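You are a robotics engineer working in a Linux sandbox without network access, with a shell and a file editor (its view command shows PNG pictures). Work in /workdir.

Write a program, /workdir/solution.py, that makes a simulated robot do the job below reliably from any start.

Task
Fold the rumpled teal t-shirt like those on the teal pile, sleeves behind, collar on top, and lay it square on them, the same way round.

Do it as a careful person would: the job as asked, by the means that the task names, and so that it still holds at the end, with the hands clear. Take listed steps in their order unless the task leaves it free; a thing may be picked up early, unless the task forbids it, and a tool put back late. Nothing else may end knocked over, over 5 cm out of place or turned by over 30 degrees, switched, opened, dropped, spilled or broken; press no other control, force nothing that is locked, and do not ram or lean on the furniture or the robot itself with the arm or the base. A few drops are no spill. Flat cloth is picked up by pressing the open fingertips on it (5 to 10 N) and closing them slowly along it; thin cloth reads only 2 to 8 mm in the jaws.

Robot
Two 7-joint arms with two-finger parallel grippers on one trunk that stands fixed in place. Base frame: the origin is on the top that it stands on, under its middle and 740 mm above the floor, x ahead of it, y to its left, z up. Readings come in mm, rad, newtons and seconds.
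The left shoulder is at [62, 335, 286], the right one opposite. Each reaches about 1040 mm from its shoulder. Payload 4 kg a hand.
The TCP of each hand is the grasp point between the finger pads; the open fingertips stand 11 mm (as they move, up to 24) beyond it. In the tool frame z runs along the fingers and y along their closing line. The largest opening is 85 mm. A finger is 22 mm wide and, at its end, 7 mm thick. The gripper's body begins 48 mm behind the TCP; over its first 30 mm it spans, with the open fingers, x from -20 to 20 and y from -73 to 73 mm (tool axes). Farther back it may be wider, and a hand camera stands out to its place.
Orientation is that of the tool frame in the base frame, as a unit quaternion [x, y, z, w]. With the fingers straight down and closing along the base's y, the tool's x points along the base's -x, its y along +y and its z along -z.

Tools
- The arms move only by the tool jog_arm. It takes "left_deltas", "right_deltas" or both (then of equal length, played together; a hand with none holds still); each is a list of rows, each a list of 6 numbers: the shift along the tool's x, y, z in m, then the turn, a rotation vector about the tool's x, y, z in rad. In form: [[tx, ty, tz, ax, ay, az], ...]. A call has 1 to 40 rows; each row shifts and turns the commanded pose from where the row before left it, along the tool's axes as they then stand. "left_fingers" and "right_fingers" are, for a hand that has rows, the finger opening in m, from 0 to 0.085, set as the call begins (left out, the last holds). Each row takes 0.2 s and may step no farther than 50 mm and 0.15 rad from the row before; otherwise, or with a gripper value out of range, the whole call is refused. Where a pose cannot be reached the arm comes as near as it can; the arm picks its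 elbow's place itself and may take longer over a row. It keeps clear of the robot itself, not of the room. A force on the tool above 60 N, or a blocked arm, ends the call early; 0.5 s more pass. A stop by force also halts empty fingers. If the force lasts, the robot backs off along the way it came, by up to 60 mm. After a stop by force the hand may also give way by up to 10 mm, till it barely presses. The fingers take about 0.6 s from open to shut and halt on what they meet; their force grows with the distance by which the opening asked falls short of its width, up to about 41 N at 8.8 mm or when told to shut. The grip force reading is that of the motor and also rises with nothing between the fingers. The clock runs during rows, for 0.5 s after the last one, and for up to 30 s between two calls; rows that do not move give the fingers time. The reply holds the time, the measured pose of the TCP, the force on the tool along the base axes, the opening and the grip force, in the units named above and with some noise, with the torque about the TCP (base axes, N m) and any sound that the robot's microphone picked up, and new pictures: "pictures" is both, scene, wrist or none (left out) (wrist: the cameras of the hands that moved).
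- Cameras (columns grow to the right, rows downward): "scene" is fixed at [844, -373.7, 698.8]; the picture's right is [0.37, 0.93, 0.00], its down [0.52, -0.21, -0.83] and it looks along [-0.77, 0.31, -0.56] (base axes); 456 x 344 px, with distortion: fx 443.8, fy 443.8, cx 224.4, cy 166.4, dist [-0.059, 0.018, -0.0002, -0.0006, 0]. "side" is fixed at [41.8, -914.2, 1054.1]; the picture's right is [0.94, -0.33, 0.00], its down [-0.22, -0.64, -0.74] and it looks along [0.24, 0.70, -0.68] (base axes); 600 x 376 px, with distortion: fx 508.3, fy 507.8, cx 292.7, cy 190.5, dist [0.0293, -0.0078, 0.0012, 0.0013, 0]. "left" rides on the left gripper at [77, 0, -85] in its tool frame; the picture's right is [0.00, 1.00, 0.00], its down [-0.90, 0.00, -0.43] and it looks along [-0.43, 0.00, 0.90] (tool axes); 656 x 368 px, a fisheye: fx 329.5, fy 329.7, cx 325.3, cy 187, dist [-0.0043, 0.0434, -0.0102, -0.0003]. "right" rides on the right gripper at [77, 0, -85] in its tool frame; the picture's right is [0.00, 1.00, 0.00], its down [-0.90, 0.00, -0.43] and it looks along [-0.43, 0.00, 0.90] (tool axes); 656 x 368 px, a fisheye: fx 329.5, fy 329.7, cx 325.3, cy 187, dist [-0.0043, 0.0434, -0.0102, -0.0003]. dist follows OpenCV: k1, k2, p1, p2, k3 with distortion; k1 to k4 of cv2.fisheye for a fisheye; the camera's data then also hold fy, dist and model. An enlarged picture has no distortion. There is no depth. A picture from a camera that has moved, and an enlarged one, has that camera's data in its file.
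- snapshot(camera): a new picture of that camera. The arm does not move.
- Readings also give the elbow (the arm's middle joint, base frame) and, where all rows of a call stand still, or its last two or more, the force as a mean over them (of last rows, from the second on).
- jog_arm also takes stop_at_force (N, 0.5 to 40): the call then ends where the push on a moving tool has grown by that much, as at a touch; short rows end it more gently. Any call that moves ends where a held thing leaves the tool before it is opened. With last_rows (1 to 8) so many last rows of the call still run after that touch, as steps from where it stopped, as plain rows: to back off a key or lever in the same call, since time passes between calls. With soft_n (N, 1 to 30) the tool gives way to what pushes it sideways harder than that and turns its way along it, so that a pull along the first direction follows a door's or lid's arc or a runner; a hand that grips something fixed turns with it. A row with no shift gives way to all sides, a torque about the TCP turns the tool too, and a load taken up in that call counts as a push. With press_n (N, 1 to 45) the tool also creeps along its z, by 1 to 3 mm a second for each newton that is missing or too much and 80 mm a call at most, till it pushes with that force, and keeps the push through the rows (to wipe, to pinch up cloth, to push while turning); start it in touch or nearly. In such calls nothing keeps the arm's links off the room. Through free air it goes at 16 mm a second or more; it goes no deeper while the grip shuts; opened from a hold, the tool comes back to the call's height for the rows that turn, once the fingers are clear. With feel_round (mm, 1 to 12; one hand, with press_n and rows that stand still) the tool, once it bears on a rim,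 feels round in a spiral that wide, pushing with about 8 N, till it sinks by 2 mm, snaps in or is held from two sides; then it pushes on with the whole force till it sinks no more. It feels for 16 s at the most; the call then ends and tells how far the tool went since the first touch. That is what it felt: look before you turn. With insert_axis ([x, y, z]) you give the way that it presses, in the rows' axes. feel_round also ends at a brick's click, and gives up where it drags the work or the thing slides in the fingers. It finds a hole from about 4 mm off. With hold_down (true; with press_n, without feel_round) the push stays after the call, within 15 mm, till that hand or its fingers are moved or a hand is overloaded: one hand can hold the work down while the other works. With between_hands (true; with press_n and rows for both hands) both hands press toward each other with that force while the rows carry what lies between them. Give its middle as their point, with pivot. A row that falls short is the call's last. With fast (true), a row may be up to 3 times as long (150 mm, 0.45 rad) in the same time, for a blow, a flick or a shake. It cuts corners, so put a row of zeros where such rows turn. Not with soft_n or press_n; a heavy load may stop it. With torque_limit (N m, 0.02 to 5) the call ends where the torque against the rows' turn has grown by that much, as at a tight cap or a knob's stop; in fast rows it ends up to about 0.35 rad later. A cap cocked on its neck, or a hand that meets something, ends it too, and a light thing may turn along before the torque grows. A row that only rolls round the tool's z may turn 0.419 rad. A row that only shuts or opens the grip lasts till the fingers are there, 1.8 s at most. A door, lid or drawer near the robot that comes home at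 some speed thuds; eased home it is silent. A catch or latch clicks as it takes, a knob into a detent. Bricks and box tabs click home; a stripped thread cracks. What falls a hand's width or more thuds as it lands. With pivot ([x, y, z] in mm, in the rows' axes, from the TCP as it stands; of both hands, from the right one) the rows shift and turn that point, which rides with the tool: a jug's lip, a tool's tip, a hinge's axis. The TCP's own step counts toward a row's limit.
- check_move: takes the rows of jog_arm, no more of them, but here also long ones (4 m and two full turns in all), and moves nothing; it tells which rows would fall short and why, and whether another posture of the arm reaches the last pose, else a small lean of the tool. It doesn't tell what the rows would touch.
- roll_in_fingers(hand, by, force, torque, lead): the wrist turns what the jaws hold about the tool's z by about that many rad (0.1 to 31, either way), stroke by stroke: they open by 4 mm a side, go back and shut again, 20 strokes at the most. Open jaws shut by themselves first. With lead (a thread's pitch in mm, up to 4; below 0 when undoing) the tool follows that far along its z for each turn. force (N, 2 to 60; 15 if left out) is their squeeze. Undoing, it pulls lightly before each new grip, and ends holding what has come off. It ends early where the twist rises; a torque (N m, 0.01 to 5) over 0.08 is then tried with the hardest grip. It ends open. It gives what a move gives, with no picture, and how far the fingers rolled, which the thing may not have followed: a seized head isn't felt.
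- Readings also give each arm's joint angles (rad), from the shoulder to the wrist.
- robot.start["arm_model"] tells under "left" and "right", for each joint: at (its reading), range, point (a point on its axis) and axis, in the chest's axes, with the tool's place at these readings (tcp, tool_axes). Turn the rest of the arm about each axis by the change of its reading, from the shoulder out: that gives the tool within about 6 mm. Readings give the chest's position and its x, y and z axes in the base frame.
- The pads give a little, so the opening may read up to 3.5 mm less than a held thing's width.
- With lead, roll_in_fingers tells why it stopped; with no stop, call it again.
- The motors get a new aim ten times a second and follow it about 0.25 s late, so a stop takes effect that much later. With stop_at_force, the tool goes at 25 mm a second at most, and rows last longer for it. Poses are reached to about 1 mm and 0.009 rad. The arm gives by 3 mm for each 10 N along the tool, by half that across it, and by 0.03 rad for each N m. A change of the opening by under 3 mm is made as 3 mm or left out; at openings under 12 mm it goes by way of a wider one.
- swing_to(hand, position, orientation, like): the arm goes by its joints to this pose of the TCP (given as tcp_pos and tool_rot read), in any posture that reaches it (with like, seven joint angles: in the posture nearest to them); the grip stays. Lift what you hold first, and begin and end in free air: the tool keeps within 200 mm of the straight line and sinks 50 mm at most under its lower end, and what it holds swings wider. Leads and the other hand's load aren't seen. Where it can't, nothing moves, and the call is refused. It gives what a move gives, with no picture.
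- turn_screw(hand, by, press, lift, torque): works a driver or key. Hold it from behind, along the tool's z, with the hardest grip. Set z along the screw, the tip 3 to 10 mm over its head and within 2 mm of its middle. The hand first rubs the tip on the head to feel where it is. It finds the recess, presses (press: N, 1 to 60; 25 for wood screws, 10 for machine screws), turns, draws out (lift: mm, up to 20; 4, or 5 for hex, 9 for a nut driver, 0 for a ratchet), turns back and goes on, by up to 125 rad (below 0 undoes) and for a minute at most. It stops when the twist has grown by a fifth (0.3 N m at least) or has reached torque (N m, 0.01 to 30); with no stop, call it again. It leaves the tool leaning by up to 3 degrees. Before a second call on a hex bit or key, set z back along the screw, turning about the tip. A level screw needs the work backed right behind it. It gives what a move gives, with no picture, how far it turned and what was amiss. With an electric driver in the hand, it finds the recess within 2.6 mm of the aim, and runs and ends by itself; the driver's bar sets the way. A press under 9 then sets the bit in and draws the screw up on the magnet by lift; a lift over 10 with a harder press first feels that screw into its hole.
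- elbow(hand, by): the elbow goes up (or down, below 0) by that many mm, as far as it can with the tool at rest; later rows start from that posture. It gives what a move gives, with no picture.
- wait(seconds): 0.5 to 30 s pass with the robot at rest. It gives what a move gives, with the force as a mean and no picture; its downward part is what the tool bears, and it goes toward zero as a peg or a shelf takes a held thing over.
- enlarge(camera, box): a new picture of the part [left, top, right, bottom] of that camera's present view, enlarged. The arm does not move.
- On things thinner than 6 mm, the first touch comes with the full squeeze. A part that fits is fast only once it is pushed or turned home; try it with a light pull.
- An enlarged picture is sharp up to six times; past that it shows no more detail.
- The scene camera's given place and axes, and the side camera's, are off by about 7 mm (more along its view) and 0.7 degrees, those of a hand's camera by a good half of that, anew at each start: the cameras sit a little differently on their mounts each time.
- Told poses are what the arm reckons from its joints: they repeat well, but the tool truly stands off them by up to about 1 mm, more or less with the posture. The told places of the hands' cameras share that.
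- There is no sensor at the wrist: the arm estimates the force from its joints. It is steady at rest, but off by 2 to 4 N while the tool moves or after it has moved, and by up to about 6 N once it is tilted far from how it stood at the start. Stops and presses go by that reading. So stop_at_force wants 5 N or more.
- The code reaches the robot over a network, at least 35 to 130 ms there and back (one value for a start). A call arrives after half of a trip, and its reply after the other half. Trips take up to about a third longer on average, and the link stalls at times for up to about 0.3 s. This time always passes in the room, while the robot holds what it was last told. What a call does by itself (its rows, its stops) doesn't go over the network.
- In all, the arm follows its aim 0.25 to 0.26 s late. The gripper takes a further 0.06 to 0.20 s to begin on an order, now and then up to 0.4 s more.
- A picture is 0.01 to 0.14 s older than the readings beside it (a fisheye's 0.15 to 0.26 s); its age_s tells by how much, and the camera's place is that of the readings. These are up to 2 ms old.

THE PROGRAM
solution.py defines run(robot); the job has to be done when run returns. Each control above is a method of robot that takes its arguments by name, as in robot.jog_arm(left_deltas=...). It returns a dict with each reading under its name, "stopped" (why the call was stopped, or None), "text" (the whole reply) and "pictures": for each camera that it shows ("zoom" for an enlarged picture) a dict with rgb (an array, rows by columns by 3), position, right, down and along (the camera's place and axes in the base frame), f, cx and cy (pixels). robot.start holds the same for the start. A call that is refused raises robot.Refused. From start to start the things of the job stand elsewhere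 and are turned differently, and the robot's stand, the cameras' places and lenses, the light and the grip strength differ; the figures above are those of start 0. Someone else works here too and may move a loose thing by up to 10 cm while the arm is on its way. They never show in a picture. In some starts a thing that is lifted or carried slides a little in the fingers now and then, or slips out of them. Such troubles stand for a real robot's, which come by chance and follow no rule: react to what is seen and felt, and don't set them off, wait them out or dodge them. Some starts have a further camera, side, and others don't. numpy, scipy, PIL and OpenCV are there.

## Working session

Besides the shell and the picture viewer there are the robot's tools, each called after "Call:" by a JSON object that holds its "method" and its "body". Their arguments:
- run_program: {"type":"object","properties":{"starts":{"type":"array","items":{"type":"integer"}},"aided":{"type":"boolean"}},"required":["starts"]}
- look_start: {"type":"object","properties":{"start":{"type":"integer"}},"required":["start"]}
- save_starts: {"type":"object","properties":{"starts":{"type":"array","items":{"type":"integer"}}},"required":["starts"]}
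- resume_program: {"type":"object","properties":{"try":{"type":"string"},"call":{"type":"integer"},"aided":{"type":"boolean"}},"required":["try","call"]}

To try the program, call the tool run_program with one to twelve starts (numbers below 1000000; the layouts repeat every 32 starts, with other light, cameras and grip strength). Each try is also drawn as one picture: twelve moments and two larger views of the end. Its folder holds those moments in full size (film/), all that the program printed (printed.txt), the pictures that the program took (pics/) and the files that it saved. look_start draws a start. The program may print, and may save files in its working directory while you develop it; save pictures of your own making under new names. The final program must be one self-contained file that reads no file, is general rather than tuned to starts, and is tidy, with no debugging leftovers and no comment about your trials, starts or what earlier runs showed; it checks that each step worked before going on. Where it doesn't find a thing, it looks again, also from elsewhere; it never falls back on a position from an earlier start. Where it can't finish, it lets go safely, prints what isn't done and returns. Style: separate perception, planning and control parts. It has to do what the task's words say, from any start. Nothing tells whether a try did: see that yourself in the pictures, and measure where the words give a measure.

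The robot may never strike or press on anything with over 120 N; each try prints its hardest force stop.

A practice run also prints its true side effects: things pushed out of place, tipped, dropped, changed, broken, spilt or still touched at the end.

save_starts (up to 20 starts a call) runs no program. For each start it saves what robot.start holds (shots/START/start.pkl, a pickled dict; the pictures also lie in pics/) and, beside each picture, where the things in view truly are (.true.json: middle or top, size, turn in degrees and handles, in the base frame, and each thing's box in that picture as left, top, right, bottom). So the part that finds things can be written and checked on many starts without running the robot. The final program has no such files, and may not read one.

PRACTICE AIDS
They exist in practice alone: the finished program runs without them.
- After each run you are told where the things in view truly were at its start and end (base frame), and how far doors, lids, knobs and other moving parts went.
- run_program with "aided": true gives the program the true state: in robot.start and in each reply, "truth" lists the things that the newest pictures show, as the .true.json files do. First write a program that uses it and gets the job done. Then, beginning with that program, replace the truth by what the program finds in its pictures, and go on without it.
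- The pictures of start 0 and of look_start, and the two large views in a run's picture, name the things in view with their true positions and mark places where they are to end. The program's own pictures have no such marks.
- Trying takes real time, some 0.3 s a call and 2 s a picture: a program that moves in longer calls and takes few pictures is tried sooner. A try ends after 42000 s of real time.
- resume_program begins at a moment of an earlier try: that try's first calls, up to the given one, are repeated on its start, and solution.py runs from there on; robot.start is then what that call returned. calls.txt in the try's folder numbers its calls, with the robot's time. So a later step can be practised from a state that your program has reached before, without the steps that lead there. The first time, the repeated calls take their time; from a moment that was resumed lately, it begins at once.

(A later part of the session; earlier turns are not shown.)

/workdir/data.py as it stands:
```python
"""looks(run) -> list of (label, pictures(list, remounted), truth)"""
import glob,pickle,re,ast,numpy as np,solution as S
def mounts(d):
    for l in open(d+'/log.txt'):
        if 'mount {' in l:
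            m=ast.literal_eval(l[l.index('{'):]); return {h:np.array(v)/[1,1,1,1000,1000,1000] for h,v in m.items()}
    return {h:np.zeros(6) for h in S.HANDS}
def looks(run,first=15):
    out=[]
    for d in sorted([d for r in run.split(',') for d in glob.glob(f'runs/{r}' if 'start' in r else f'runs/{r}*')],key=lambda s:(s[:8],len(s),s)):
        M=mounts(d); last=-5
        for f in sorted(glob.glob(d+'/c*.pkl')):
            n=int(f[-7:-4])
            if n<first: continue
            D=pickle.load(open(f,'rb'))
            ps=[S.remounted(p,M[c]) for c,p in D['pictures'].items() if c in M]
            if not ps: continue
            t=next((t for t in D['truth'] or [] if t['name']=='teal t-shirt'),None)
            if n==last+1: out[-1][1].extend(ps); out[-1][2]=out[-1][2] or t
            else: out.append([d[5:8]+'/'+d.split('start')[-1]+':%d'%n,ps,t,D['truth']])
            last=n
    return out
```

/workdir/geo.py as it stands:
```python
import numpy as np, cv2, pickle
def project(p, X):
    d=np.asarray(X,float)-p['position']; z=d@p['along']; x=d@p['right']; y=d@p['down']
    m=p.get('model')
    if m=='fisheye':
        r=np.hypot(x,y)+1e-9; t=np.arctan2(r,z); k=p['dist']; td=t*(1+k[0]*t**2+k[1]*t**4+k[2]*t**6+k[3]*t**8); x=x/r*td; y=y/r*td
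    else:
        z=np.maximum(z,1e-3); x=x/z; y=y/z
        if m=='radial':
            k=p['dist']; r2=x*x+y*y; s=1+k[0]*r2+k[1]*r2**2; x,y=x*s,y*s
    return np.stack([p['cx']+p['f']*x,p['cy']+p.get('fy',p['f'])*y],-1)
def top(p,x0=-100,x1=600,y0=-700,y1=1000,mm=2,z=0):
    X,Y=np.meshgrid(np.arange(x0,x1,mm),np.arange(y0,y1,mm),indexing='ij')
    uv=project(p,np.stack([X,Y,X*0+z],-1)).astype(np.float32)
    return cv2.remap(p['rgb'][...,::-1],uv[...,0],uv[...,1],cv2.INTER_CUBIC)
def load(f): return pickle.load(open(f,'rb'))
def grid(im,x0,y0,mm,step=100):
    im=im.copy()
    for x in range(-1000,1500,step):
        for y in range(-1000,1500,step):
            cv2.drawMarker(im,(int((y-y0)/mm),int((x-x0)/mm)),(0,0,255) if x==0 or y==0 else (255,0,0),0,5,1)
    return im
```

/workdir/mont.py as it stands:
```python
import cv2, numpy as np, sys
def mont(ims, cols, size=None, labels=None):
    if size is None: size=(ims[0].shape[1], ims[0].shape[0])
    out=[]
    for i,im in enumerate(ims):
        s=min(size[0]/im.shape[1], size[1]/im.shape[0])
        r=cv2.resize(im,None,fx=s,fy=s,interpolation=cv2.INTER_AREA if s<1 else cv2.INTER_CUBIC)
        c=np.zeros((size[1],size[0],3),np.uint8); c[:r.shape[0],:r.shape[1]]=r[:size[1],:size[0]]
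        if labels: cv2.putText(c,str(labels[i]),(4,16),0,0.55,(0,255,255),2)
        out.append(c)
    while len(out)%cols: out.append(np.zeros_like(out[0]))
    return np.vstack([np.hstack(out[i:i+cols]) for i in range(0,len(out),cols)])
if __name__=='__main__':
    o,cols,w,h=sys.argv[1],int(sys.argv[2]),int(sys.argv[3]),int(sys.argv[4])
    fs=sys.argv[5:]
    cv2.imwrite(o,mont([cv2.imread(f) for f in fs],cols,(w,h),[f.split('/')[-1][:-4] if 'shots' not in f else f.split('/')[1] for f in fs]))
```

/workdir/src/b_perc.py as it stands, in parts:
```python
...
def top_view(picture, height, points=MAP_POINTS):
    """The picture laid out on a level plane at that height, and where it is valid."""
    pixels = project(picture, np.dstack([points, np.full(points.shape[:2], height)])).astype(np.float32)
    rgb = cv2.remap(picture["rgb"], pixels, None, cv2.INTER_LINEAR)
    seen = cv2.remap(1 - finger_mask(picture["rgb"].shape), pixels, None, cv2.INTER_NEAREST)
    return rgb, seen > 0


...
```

Call:
{"method": "run_program", "body": {"starts": [0,1,2,3,4,5,6,7,8,9,10,11], "aided": true}}

```text
start 0: the program ran to its end; ended at 187 s after 107 calls; force stops 0; side effects: none; picture: runs/010_start0/film.png
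truly, at the start (base frame, mm): teal t-shirt middle [222.0, -108.0, 33.0], its own corners (two of the hem, then the upper outer ends) [[233.0, -58.0, 35.0], [249.0, -77.0, 1.0], [227.0, -148.0, 1.0], [163.0, -3.0, 11.0]], the middle of its top edge [160.0, -121.0, 2.0], 17% lying open
truly, at the end (base frame, mm): teal t-shirt middle [73.0, 624.0, 41.0], its own corners (two of the hem, then the upper outer ends) [[114.0, 580.0, 10.0], [121.0, 672.0, 51.0], [77.0, 719.0, 1.0], [69.0, 614.0, 47.0]], the middle of its top edge [121.0, 658.0, 57.0], 18% lying open; folded teal t-shirt middle [244.0, 617.0, 52.0], turned 90.0 degrees; folded teal t-shirt middle [240.0, 622.0, 31.0], turned 91.0 degrees; folded teal t-shirt middle [237.0, 618.0, 10.0], turned 89.0 degrees

start 1: the program ran to its end; ended at 187 s after 107 calls; force stops 0; side effects: none; picture: runs/010_start1/film.png
truly, at the start (base frame, mm): teal t-shirt middle [268.0, -201.0, 33.0], its own corners (two of the hem, then the upper outer ends) [[305.0, -166.0, 35.0], [308.0, -191.0, 1.0], [250.0, -237.0, 1.0], [278.0, -81.0, 11.0]], the middle of its top edge [209.0, -177.0, 2.0], 17% lying open
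truly, at the end (base frame, mm): teal t-shirt middle [192.0, 517.0, 78.0], its own corners (two of the hem, then the upper outer ends) [[101.0, 493.0, 45.0], [174.0, 572.0, 64.0], [67.0, 541.0, 69.0], [110.0, 435.0, 6.0]], the middle of its top edge [115.0, 521.0, 24.0], 24% lying open; folded teal t-shirt middle [245.0, 517.0, 52.0], turned 90.0 degrees; folded teal t-shirt middle [240.0, 522.0, 31.0], turned 91.0 degrees; folded teal t-shirt middle [237.0, 518.0, 10.0], turned 89.0 degrees

start 2: the program ran to its end; ended at 180 s after 107 calls; force stops 0; side effects: none; picture: runs/010_start2/film.png
truly, at the start (base frame, mm): teal t-shirt middle [246.0, -10.0, 33.0], its own corners (two of the hem, then the upper outer ends) [[266.0, 37.0, 35.0], [279.0, 16.0, 1.0], [245.0, -51.0, 1.0], [206.0, 103.0, 11.0]], the middle of its top edge [183.0, -13.0, 2.0], 17% lying open
truly, at the end (base frame, mm): teal t-shirt middle [371.0, 585.0, 45.0], its own corners (two of the hem, then the upper outer ends) [[430.0, 566.0, 2.0], [366.0, 692.0, 2.0], [372.0, 585.0, 14.0], [411.0, 625.0, 1.0]], the middle of its top edge [400.0, 608.0, 2.0], 16% lying open; folded teal t-shirt middle [245.0, 717.0, 52.0], turned 90.0 degrees; folded teal t-shirt middle [240.0, 722.0, 31.0], turned 91.0 degrees; folded teal t-shirt middle [237.0, 718.0, 10.0], turned 89.0 degrees

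start 3: the program ran to its end; ended at 185 s after 107 calls; force stops 0; side effects: none; picture: runs/010_start3/film.png
truly, at the start (base frame, mm): teal t-shirt middle [266.0, -59.0, 33.0], its own corners (two of the hem, then the upper outer ends) [[281.0, -9.0, 35.0], [296.0, -29.0, 1.0], [269.0, -99.0, 1.0], [214.0, 49.0, 11.0]], the middle of its top edge [204.0, -68.0, 2.0], 17% lying open
truly, at the end (base frame, mm): teal t-shirt middle [49.0, 600.0, 30.0], its own corners (two of the hem, then the upper outer ends) [[113.0, 562.0, 1.0], [137.0, 722.0, 56.0], [44.0, 611.0, 1.0], [96.0, 605.0, 1.0]], the middle of its top edge [117.0, 628.0, 11.0], 21% lying open; folded teal t-shirt middle [245.0, 617.0, 52.0], turned 90.0 degrees; folded teal t-shirt middle [240.0, 622.0, 31.0], turned 91.0 degrees; folded teal t-shirt middle [237.0, 618.0, 10.0], turned 89.0 degrees

start 4: the program ran to its end; ended at 187 s after 107 calls; force stops 0; side effects: none; picture: runs/010_start4/film.png
truly, at the start (base frame, mm): teal t-shirt middle [229.0, -99.0, 33.0], its own corners (two of the hem, then the upper outer ends) [[269.0, -66.0, 35.0], [270.0, -91.0, 1.0], [209.0, -134.0, 1.0], [247.0, 20.0, 11.0]], the middle of its top edge [172.0, -71.0, 2.0], 18% lying open
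truly, at the end (base frame, mm): teal t-shirt middle [63.0, 620.0, 30.0], its own corners (two of the hem, then the upper outer ends) [[122.0, 589.0, 56.0], [166.0, 674.0, 68.0], [120.0, 626.0, 68.0], [43.0, 526.0, 1.0]], the middle of its top edge [119.0, 668.0, 68.0], 19% lying open; folded teal t-shirt middle [245.0, 617.0, 52.0], turned 90.0 degrees; folded teal t-shirt middle [240.0, 622.0, 31.0], turned 91.0 degrees; folded teal t-shirt middle [237.0, 618.0, 10.0], turned 89.0 degrees

start 5: the program ran to its end; ended at 199 s after 107 calls; force stops 0; side effects: club tee is still touched; picture: runs/010_start5/film.png
truly, at the start (base frame, mm): teal t-shirt middle [323.0, -72.0, 33.0], its own corners (two of the hem, then the upper outer ends) [[339.0, -23.0, 35.0], [353.0, -43.0, 1.0], [325.0, -112.0, 1.0], [274.0, 38.0, 11.0]], the middle of its top edge [260.0, -79.0, 2.0], 18% lying open
truly, at the end (base frame, mm): teal t-shirt middle [275.0, -12.0, 7.0], its own corners (two of the hem, then the upper outer ends) [[44.0, -79.0, 13.0], [46.0, 52.0, 14.0], [399.0, -25.0, 15.0], [402.0, -27.0, 13.0]], the middle of its top edge [492.0, -18.0, -6.0], 59% lying open; folded teal t-shirt middle [245.0, 617.0, 52.0], turned 90.0 degrees; folded teal t-shirt middle [240.0, 622.0, 31.0], turned 91.0 degrees; folded teal t-shirt middle [237.0, 618.0, 10.0], turned 89.0 degrees

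start 6: the program ran to its end; ended at 184 s after 107 calls; force stops 0; side effects: none; picture: runs/010_start6/film.png
truly, at the start (base frame, mm): teal t-shirt middle [307.0, -50.0, 33.0], its own corners (two of the hem, then the upper outer ends) [[332.0, -5.0, 35.0], [342.0, -28.0, 1.0], [300.0, -90.0, 1.0], [281.0, 67.0, 11.0]], the middle of its top edge [244.0, -44.0, 2.0], 17% lying open
truly, at the end (base frame, mm): teal t-shirt middle [66.0, 629.0, 38.0], its own corners (two of the hem, then the upper outer ends) [[95.0, 570.0, 5.0], [155.0, 646.0, 65.0], [94.0, 692.0, 1.0], [71.0, 550.0, 1.0]], the middle of its top edge [122.0, 641.0, 29.0], 18% lying open; folded teal t-shirt middle [245.0, 617.0, 52.0], turned 90.0 degrees; folded teal t-shirt middle [240.0, 622.0, 31.0], turned 91.0 degrees; folded teal t-shirt middle [237.0, 618.0, 10.0], turned 89.0 degrees

start 7: the program ran to its end; ended at 203 s after 107 calls; force stops 0; side effects: club tee is still touched; picture: runs/010_start7/film.png
truly, at the start (base frame, mm): teal t-shirt middle [270.0, -49.0, 33.0], its own corners (two of the hem, then the upper outer ends) [[289.0, -1.0, 35.0], [302.0, -23.0, 1.0], [270.0, -90.0, 1.0], [228.0, 63.0, 11.0]], the middle of its top edge [207.0, -53.0, 2.0], 18% lying open
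truly, at the end (base frame, mm): teal t-shirt middle [287.0, 3.0, 8.0], its own corners (two of the hem, then the upper outer ends) [[61.0, -51.0, 19.0], [53.0, 59.0, 29.0], [424.0, 29.0, 7.0], [404.0, 27.0, 28.0]], the middle of its top edge [497.0, 22.0, -17.0], 55% lying open; folded teal t-shirt middle [245.0, 717.0, 52.0], turned 90.0 degrees; folded teal t-shirt middle [240.0, 722.0, 31.0], turned 91.0 degrees; folded teal t-shirt middle [237.0, 718.0, 10.0], turned 89.0 degrees

start 8: the program ran to its end; ended at 181 s after 107 calls; force stops 0; side effects: none; picture: runs/010_start8/film.png
truly, at the start (base frame, mm): teal t-shirt middle [257.0, 18.0, 33.0], its own corners (two of the hem, then the upper outer ends) [[291.0, 57.0, 35.0], [296.0, 32.0, 1.0], [242.0, -20.0, 1.0], [256.0, 138.0, 11.0]], the middle of its top edge [197.0, 37.0, 2.0], 18% lying open
truly, at the end (base frame, mm): teal t-shirt middle [242.0, 614.0, 91.0], its own corners (two of the hem, then the upper outer ends) [[302.0, 564.0, 33.0], [293.0, 667.0, 64.0], [227.0, 657.0, 63.0], [266.0, 620.0, 63.0]], the middle of its top edge [235.0, 636.0, 64.0], 17% lying open; folded teal t-shirt middle [245.0, 667.0, 52.0], turned 90.0 degrees; folded teal t-shirt middle [240.0, 672.0, 31.0], turned 91.0 degrees; folded teal t-shirt middle [237.0, 668.0, 10.0], turned 89.0 degrees

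start 9: the program ran to its end; ended at 187 s after 107 calls; force stops 0; side effects: none; picture: runs/010_start9/film.png
truly, at the start (base frame, mm): teal t-shirt middle [219.0, 62.0, 33.0], its own corners (two of the hem, then the upper outer ends) [[250.0, 104.0, 35.0], [257.0, 80.0, 1.0], [208.0, 23.0, 1.0], [207.0, 182.0, 11.0]], the middle of its top edge [157.0, 75.0, 2.0], 18% lying open
truly, at the end (base frame, mm): teal t-shirt middle [380.0, 595.0, 45.0], its own corners (two of the hem, then the upper outer ends) [[375.0, 540.0, 1.0], [416.0, 671.0, 1.0], [359.0, 637.0, 27.0], [412.0, 635.0, 4.0]], the middle of its top edge [419.0, 619.0, 1.0], 16% lying open; folded teal t-shirt middle [244.0, 717.0, 52.0], turned 90.0 degrees; folded teal t-shirt middle [240.0, 722.0, 31.0], turned 91.0 degrees; folded teal t-shirt middle [237.0, 718.0, 10.0], turned 89.0 degrees

start 10: the program crashed; ended at 31 s after 14 calls; force stops 0; side effects: none; picture: runs/010_start10/film.png
truly, at the start (base frame, mm): teal t-shirt middle [267.0, -173.0, 33.0], its own corners (two of the hem, then the upper outer ends) [[278.0, -123.0, 35.0], [294.0, -141.0, 1.0], [273.0, -213.0, 1.0], [207.0, -69.0, 11.0]], the middle of its top edge [206.0, -187.0, 2.0], 17% lying open
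truly, at the end (base frame, mm): teal t-shirt middle [267.0, -173.0, 33.0], its own corners (two of the hem, then the upper outer ends) [[278.0, -123.0, 35.0], [294.0, -141.0, 1.0], [273.0, -213.0, 1.0], [207.0, -69.0, 11.0]], the middle of its top edge [206.0, -187.0, 2.0], 17% lying open
Traceback (most recent call last):
  File "solution.py", line 804, in run
    _run(_Spy(robot))
    ~~~~^^^^^^^^^^^^^
  File "solution.py", line 752, in run
    job.survey()
    ~~~~~~~~~~^^
  File "solution.py", line 537, in survey
    self.mount = calibrate(views, self.edge)
                 ~~~~~~~~~^^^^^^^^^^^^^^^^^^
  File "solution.py", line 116, in calibrate
    texture[MAP_X > table_edge - 10] = 1.0
                    ~~~~~~~~~~~^~~~
TypeError: unsupported operand type(s) for -: 'NoneType' and 'int'

start 11: the program ran to its end; ended at 187 s after 107 calls; force stops 0; side effects: club tee is still touched; picture: runs/010_start11/film.png
truly, at the start (base frame, mm): teal t-shirt middle [249.0, -121.0, 33.0], its own corners (two of the hem, then the upper outer ends) [[269.0, -73.0, 35.0], [282.0, -95.0, 1.0], [247.0, -161.0, 1.0], [211.0, -7.0, 11.0]], the middle of its top edge [186.0, -122.0, 2.0], 17% lying open
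truly, at the end (base frame, mm): teal t-shirt middle [278.0, -2.0, 7.0], its own corners (two of the hem, then the upper outer ends) [[47.0, -57.0, 22.0], [36.0, 80.0, 4.0], [398.0, -33.0, 17.0], [411.0, -57.0, 9.0]], the middle of its top edge [495.0, -1.0, -10.0], 61% lying open; folded teal t-shirt middle [245.0, 617.0, 52.0], turned 90.0 degrees; folded teal t-shirt middle [240.0, 622.0, 31.0], turned 91.0 degrees; folded teal t-shirt middle [237.0, 618.0, 10.0], turned 89.0 degrees
```

```bash
cd /workdir; cat > lk.py <<'EOF'
#!/usr/bin/env python3
"""lk.py RUN cols mm 'look indices' [x0 x1 y0 y1 z]: blended, calibrated top views of looks (0 = first after the survey)"""
import sys,cv2,itertools
from data import *
from mont import mont
from geo import grid
run=sys.argv[1]; cols=int(sys.argv[2]); mm=float(sys.argv[3]); sel=sys.argv[4]
x0,x1,y0,y1,z=map(float,sys.argv[5:10]) if len(sys.argv)>5 else (10,560,-300,300,5)
ims=[];lab=[]
import os
for k,G in itertools.groupby(looks(run,int(os.environ.get('FIRST',15))),lambda l:l[0].split(':')[0]):
    L=list(G); L=eval(f'L[{sel}]') if ':' in sel else [L[i] for i in eval(f'[{sel}]') if -len(L)<=i<len(L)]
    for name,ps,t,_ in L:
        oy=round(ps[0]['position'][1],-2) if ps[0]['position'][1]>400 else 0
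        pts=np.stack(np.meshgrid(np.arange(x0,x1,mm),np.arange(y0,y1,mm)+oy,indexing='ij'),-1); a=0;w=1e-9
        for p in ps:
            rgb,seen=S.top_view(p,z,pts); tr=(seen+1e-9)*np.exp(-np.minimum(np.sum((pts-p['position'][:2])**2,-1)/120**2,15))+1e-20; a=a+rgb*tr[...,None]; w=w*1+tr
        im=grid(np.uint8(a/(w-1e-9)[...,None])[...,::-1],x0,y0+oy,mm)
        if t:
            for k,c in enumerate(t['own_corners']+[t['neck']]): cv2.circle(im,(int((c[1]-y0-oy)/mm),int((c[0]-x0)/mm)),3,[(0,0,255),(0,0,255),(0,255,255),(0,255,255),(255,0,255)][k],1)
        ims.append(im); lab.append(name[4:])
cv2.imwrite('v/a.jpg',mont(ims,cols,None,lab))
EOF
chmod +x lk.py; ./lk.py 010 6 2 '2,3'; for k in 0 1 2 3 4 5 6 7 8 9 11; do echo "== $k" $(grep -E 'span|pile' runs/010_start$k/log.txt | cut -c8-90 | sed -E 's/(\.[0-9])[0-9]+/\1/g'); grep -E 'reach|SETBACK' runs/010_start$k/log.txt | cut -c1-200; tail -1 runs/010_start$k/log.txt | cut -c1-7; done
```

```text
== 0 pile (array([243.4, 619.1]), 0.2, array([227.6, 207.7])) span 537.8 hem span 316.6 turn 1.2 outward -0.5 taut span 345.0
[1104]       NOTE right hand out of reach, approached as far as the arm can: row 4 (row 4: the arm would meet the other arm; short by 11.0 mm and 0.0 rad)
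[1780]       NOTE left hand out of reach, approached as far as the arm can: row 1 (row 1: joint 1 at its end (1 is at the shoulder); short by 26.0 mm and 0.017 rad)
[1813] 
== 1 pile (array([244. , 521.4]), -0.0, array([226. , 208.8])) span 526.3 hem span 299.4 turn 1.8 outward -0.9 taut span 345.0
[1393]       NOTE left hand out of reach, approached as far as the arm can: row 1 (row 1: the arm would meet the robot's body; short by 21.0 mm and 0.0 rad)
[1864] 
== 2 pile (array([244.9, 716.9]), -0.0, array([227.7, 208.1])) span 536.5 hem span 314.2 turn 3.9 outward -0.0 taut span 345.0
[1650]       NOTE left hand out of reach, approached as far as the arm can: row 13 (row 13: joint 1 at its end (1 is at the shoulder); short by 16.0 mm and 0.0 rad)
[1661]       NOTE left hand out of reach, approached as far as the arm can: row 1 (row 1: joint 1 at its end (1 is at the shoulder); short by 20.0 mm and 0.035 rad)
[1689]       NOTE left hand out of reach, approached as far as the arm can: row 1 (row 1: joint 1 at its end (1 is at the shoulder); short by 12.0 mm and 0.0 rad)
[1694]       NOTE left hand out of reach, approached as far as the arm can: row 1 (row 1: joint 1 at its end (1 is at the shoulder); short by 28.0 mm and 0.192 rad)
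[1696]       NOTE left hand out of reach, approached as far as the arm can: row 1 (row 1: joint 1 at its end (1 is at the shoulder); short by 31.0 mm and 0.227 rad)
[1696] 
== 3 pile (array([243.4, 618. ]), 0.0, array([227.3, 206. ])) span 511.2 hem span 312.7 turn -1.7 outward 0.1 taut span 345.0
[1229]       NOTE right hand out of reach, approached as far as the arm can: row 1 (row 1: the arm would meet the robot's body; short by 19.0 mm and 0.0 rad)
[1822]       NOTE left hand out of reach, approached as far as the arm can: row 1 (row 1: joint 1 at its end (1 is at the shoulder); short by 13.0 mm and 0.0 rad)
[1853] 
== 4 pile (array([244.1, 618.6]), 0.4, array([227. , 206.4])) span 545.0 hem span 294.8 turn 3.0 outward 0.9 taut span 345.0
[1417]       NOTE right hand out of reach, approached as far as the arm can: row 2 (row 2: the arm would meet the robot's body; short by 29.0 mm and 0.035 rad)
[1756]       NOTE left hand out of reach, approached as far as the arm can: row 1 (row 1: joint 1 at its end (1 is at the shoulder); short by 13.0 mm and 0.0 rad)
[1793] 
== 5 pile (array([244.9, 618.9]), -0.2, array([227.5, 208.3])) span 515.5 hem span 287.6 turn 0.5 outward 2.0 taut span 345.0
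[1161]       NOTE right hand out of reach, approached as far as the arm can: row 3 (row 3: the arm would meet the other arm; short by 10.0 mm and 0.087 rad)
[1661]       NOTE left hand out of reach, approached as far as the arm can: row 7 (row 7: the arm would meet the robot's body; short by 32.0 mm and 0.122 rad)
[1670]       NOTE left hand out of reach, approached as far as the arm can: row 1 (row 1: the arm would meet the robot's body; short by 5.0 mm and 0.0 rad)
[1680]       NOTE left hand out of reach, approached as far as the arm can: row 1 (row 1: the arm would meet the robot's body; short by 0.0 mm and 0.0 rad)
[1895] 
== 6 pile (array([244., 618.]), -0.0, array([226., 206.])) span 553.1 hem span 312.4 turn 3.0 outward 0.2 taut span 345.0
[1463]       NOTE right hand out of reach, approached as far as the arm can: row 3 (row 3: the arm would meet the robot's body; short by 8.0 mm and 0.0 rad)
[1777]       NOTE left hand out of reach, approached as far as the arm can: row 1 (row 1: joint 1 at its end (1 is at the shoulder); short by 14.0 mm and 0.017 rad)
[1814] 
== 7 pile (array([245., 717.]), -0.0, array([227.8, 208.2])) span 499.8 hem span 301.5 turn 2.1 outward 0.0 taut span 345.0
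[1307]       NOTE right hand out of reach, approached as far as the arm can: row 1 (row 1: the arm would meet the robot's body; short by 6.0 mm and 0.0 rad)
[1837]       NOTE left hand out of reach, approached as far as the arm can: row 7 (row 7: the arm would meet the robot's body; short by 27.0 mm and 0.105 rad)
[1843]       NOTE left hand out of reach, approached as far as the arm can: row 1 (row 1: the arm would meet the robot's body; short by 22.0 mm and 0.017 rad)
[1853]       NOTE left hand out of reach, approached as far as the arm can: row 1 (row 1: the arm would meet the robot's body; short by 0.0 mm and 0.0 rad)
[2006] 
== 8 pile (array([244.6, 667. ]), 0.0, array([228.7, 208. ])) span 547.6 hem span 312.5 turn 2.0 outward 0.1 taut span 345.0
[1680]       NOTE left hand out of reach, approached as far as the arm can: row 15 (row 15: joint 1 at its end (1 is at the shoulder); short by 4.0 mm and 0.0 rad)
[1692]       NOTE left hand out of reach, approached as far as the arm can: row 1 (row 1: joint 1 at its end (1 is at the shoulder); short by 19.0 mm and 0.035 rad)
[1720]       NOTE left hand out of reach, approached as far as the arm can: row 2 (row 2: joint 1 at its end (1 is at the shoulder); short by 34.0 mm and 0.0 rad)
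[1725]       NOTE left hand out of reach, approached as far as the arm can: row 1 (row 1: joint 1 at its end (1 is at the shoulder); short by 7.0 mm and 0.122 rad)
[1727]       NOTE left hand out of reach, approached as far as the arm can: row 1 (row 1: joint 1 at its end (1 is at the shoulder); short by 30.0 mm and 0.175 rad)
[1728] 
== 9 pile (array([244.5, 717. ]), 0.0, array([228.7, 208. ])) span 490.8 hem span 317.0 turn 2.4 outward -0.0 taut span 345.0
[1255]       NOTE right hand out of reach, approached as far as the arm can: row 19 (row 19: the arm would meet the other arm; short by 7.0 mm and 0.035 rad)
[1491]       NOTE left hand out of reach, approached as far as the arm can: row 1 (row 1: the arm would meet the robot's body; short by 22.0 mm and 0.0 rad)
[1857]       NOTE left hand out of reach, approached as far as the arm can: row 13 (row 13: joint 1 at its end (1 is at the shoulder); short by 10.0 mm and 0.0 rad)
[1865]       NOTE left hand out of reach, approached as far as the arm can: row 1 (row 1: joint 1 at its end (1 is at the shoulder); short by 20.0 mm and 0.035 rad)
[1883]       NOTE left hand out of reach, approached as far as the arm can: row 1 (row 1: joint 1 at its end (1 is at the shoulder); short by 22.0 mm and 0.0 rad)
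[1890]       NOTE left hand out of reach, approached as far as the arm can: row 1 (row 1: joint 1 at its end (1 is at the shoulder); short by 30.0 mm and 0.209 rad)
[1891]       NOTE left hand out of reach, approached as far as the arm can: row 1 (row 1: joint 1 at its end (1 is at the shoulder); short by 33.0 mm and 0.244 rad)
[1892] 
== 11 pile (array([245.8, 618.6]), 0.8, array([227.5, 205.7])) span 503.8 hem span 298.0 turn -1.3 outward 0.0 taut span 345.0
[1268]       NOTE right hand out of reach, approached as far as the arm can: row 19 (row 19: the arm would meet the other arm; short by 7.0 mm and 0.035 rad)
[1491]       NOTE left hand out of reach, approached as far as the arm can: row 1 (row 1: the arm would meet the robot's body; short by 15.0 mm and 0.0 rad)
[1747]       NOTE left hand out of reach, approached as far as the arm can: row 7 (row 7: the arm would meet the robot's body; short by 52.0 mm and 0.209 rad)
[1755]       NOTE left hand out of reach, approached as far as the arm can: row 2 (row 2: the arm would meet the robot's body; short by 29.0 mm and 0.052 rad)
[1760]       NOTE left hand out of reach, approached as far as the arm can: row 1 (row 1: the arm would meet the robot's body; short by 0.0 mm and 0.0 rad)
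[1860]       NOTE left hand out of reach, approached as far as the arm can: row 1 (row 1: joint 1 at its end (1 is at the shoulder); short by 23.0 mm and 0.017 rad)
[1909] 
```

View /workdir/v/a.jpg

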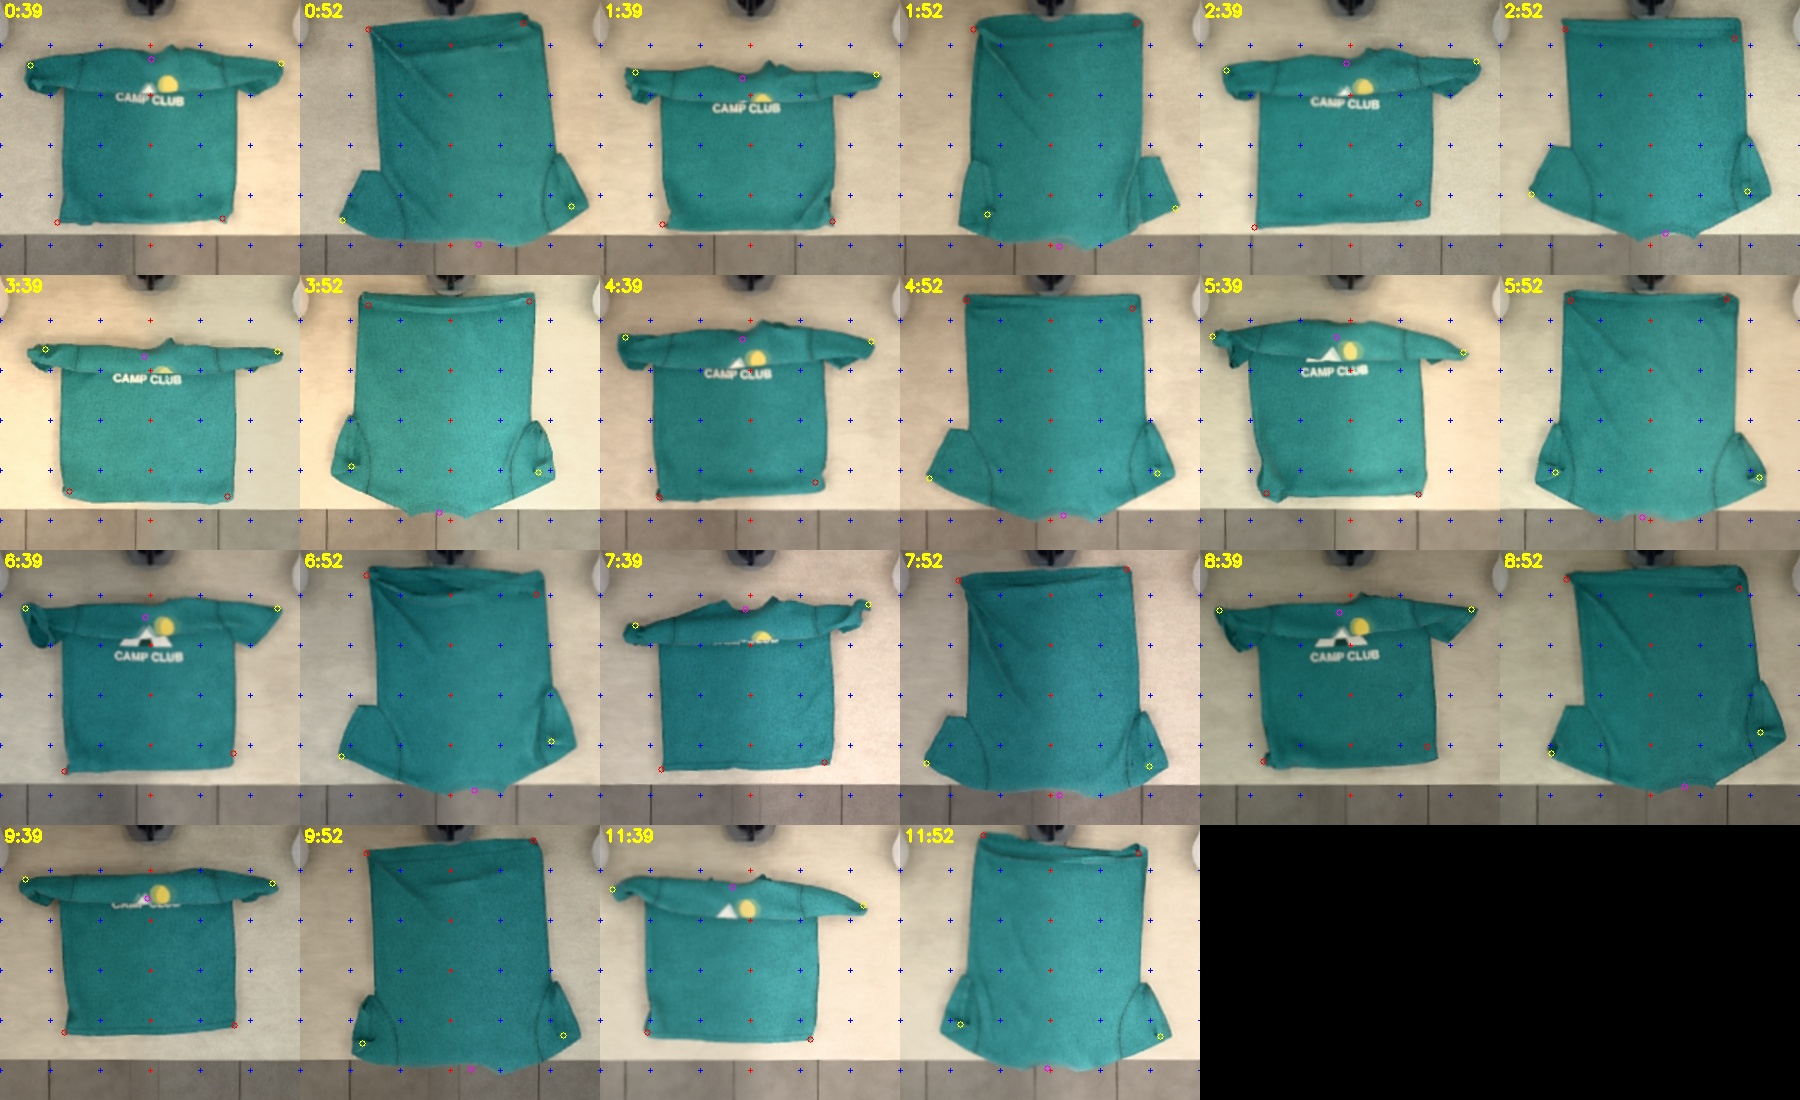

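```bash
cd /workdir && ./lk.py 010 9 1.8 '4,5,6' 10 560 -200 170 8
```

```text
(no output)
```

View /workdir/v/a.jpg

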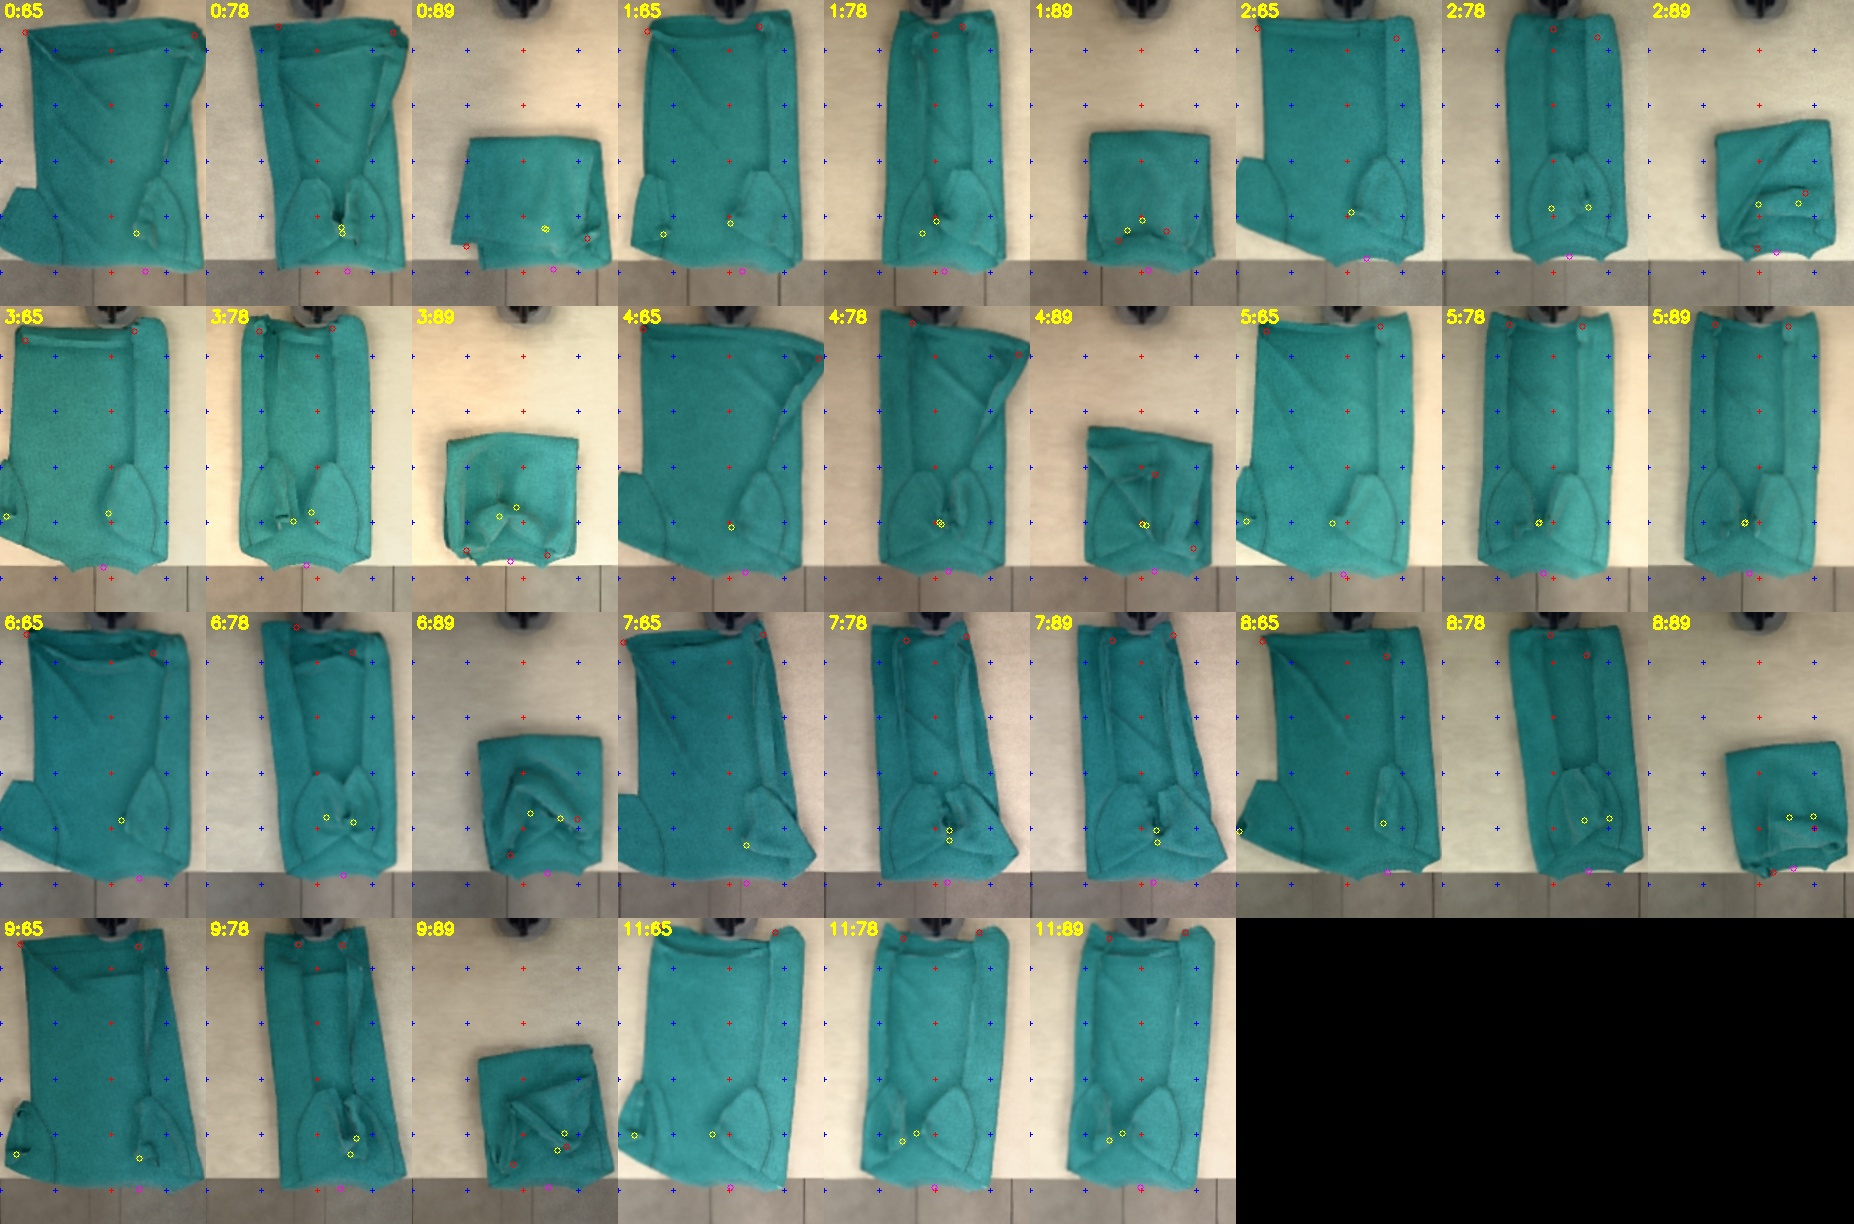

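```bash
cd /workdir && cat > sh.py <<'EOF'
#!/usr/bin/env python3
"""sh.py RUN cols w h sel [camera] : montage of raw pictures"""
import sys,glob,cv2,pickle
from mont import mont
run=sys.argv[1]; cols,w,h=map(int,sys.argv[2:5]); sel=sys.argv[5] if len(sys.argv)>5 else ':'; cam=sys.argv[6].split(',') if len(sys.argv)>6 else None
ims=[];lab=[]
for d in sorted([d for r in run.split(',') for d in glob.glob(f'runs/{r}' if 'start' in r else f'runs/{r}*')],key=lambda s:(s[:8],len(s),s)):
    L=[]
    for f in sorted(glob.glob(d+'/c*.pkl')):
        for c,p in pickle.load(open(f,'rb'))['pictures'].items():
            if not cam or c in cam: L.append((p['rgb'][...,::-1],d.split('start')[-1]+':'+f[-7:-4]+c[0]))
    L=eval(f'L[{sel}]') if ':' in sel else [L[i] for i in eval(f'[{sel}]') if -len(L)<=i<len(L)]
    for a,b in L: ims.append(a); lab.append(b)
cv2.imwrite('v/a.jpg',mont(ims,cols,(w,h),lab))
EOF
./sh.py 010_start0,010_start1,010_start3,010_start8 5 380 286 '-6:-1'; tail -32 runs/010_start1/log.txt | cut -c1-170
```

```text
[1439]       TRUE [[73, 0, 24], [57, 50, 22], [408, 2, 21], [430, -23, 5]] neck [498, 17, -16] open 0.53 top 38.0 
[1442] LAYOUT [33.4 26.2] -1.262136990838826 346.26957306258566 466.2094989922807 4.542003998086066 (array([263.2,  20.4]), -1.4859390258789062, array([475.8, 222.2]))
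[1442] pinch {'left': array([ 45.5, 102.8,  23.6,  55.5,   3.4,   4.9]), 'right': array([ 37.9, -54.3,  24.3, -58.5,  -6.3,  10.2])}
[1469]   #80 jog_arm t=143.0 | l [46, 103, 114] F[-1, 0, -1] w35.6 | r [39, -55, 113] F[1, -1, 0] w36.4 
[1482]   #81 jog_arm t=144.3 | l [45, 103, 29] F[-1, 0, 4] w36.0 | r [38, -54, 28] F[1, 1, 4] w36.4 
[1498]   #82 jog_arm t=145.5 | l [45, 103, 29] F[-2, 0, 6] w36.0 | r [38, -54, 27] F[0, 0, 6] w36.4 
[1531]   #83 jog_arm t=147.5 | l [46, 103, 27] F[0, -1, 7] w2.0 | r [40, -53, 27] F[1, 0, 8] w2.8 
[1601]   #84 jog_arm t=152.1 | l [455, 83, 43] F[0, -1, 0] w2.0 | r [457, -53, 45] F[2, 0, 1] w2.8 
[1603]       TRUE [[442, -37, 9], [425, 39, 10], [403, 0, 19], [425, -25, 4]] neck [496, 14, -12] open 0.31 top 43.0 
[1620]   #86 jog_arm t=153.4 | l [454, 83, 43] F[0, 0, 0] w28.0 | r [457, -53, 46] F[1, 1, 0] w28.0 
[1639]   #87 jog_arm t=155.6 | l [474, 94, 146] F[-1, 0, 0] w28.0 | r [474, -66, 148] F[2, 1, 3] w28.0 
[1641]   #88 jog_arm t=158.5 | l [248, 148, 547] F[-2, 0, -1] w85.3 | r [246, -148, 548] F[1, -1, 1] w85.3 
[1642]       TRUE [[442, -40, 11], [427, 45, 10], [406, 2, 18], [425, -25, 4]] neck [496, 14, -13] open 0.31 top 44.0 
[1643] BOX (array([372.5,  18. ]), -1.454833984375, array([258.8, 230.5]))
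[1644]   #91 jog_arm t=160.9 | r [246, -398, 550] F[2, 0, 0] w85.3 
[1644] pinch {'left': array([252.5,  21.1,  21.7,  88.5,   0. ,   0. ])}
[1646]   #92 jog_arm t=163.1 | l [253, 21, 108] F[-2, -1, -1] w44.4 
[1656]   #93 jog_arm t=164.3 | l [254, 20, 26] F[0, 1, 10] w45.6 
[1678]   #94 jog_arm t=165.5 | l [254, 20, 27] F[-1, 1, 8] w45.2 
[1709]   #95 jog_arm t=167.2 | l [254, 20, 28] F[0, 1, 8] w3.6 
[1744]   #96 jog_arm t=169.9 | l [381, 0, 325] F[-1, 0, -1] w3.6 
[1746]       TRUE [[407, -28, 62], [431, 60, 101], [259, 51, 60], [298, -62, 33]] neck [456, 6, 49] open 0.17 top 317.0 
[1792]   #98 jog_arm t=174.2 | l [115, 522, 345] F[0, -2, -2] w3.2 
[1793]       TRUE [[115, 483, 79], [145, 570, 110], [20, 539, 62], [37, 452, 50]] neck [127, 510, 63] open 0.13 top 337.0 
[1840]   #100 jog_arm t=178.3 | l [353, 522, 102] F[-3, -1, 1] w3.2 
[1842]       TRUE [[101, 493, 48], [175, 572, 64], [68, 540, 74], [108, 435, 9]] neck [110, 520, 26] open 0.24 top 117.0 
[1855]   #102 jog_arm t=179.6 | l [353, 522, 103] F[-2, 0, 0] w36.4 
[1858]   #103 jog_arm t=180.8 | l [395, 522, 202] F[-2, 0, 0] w36.4 
[1860]   #104 jog_arm t=183.5 | l [216, 522, 379] F[0, -1, -1] w85.3 
[1861]       TRUE [[101, 493, 45], [174, 572, 64], [67, 541, 69], [110, 435, 6]] neck [115, 521, 24] open 0.24 top 115.0 
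[1863]   #106 jog_arm t=186.4 | l [404, 523, 166] F[-2, 0, 0] w85.3 
[1864]       TRUE [[101, 493, 45], [174, 572, 64], [67, 541, 69], [110, 435, 6]] neck [115, 521, 24] open 0.24 top 115.0 
```

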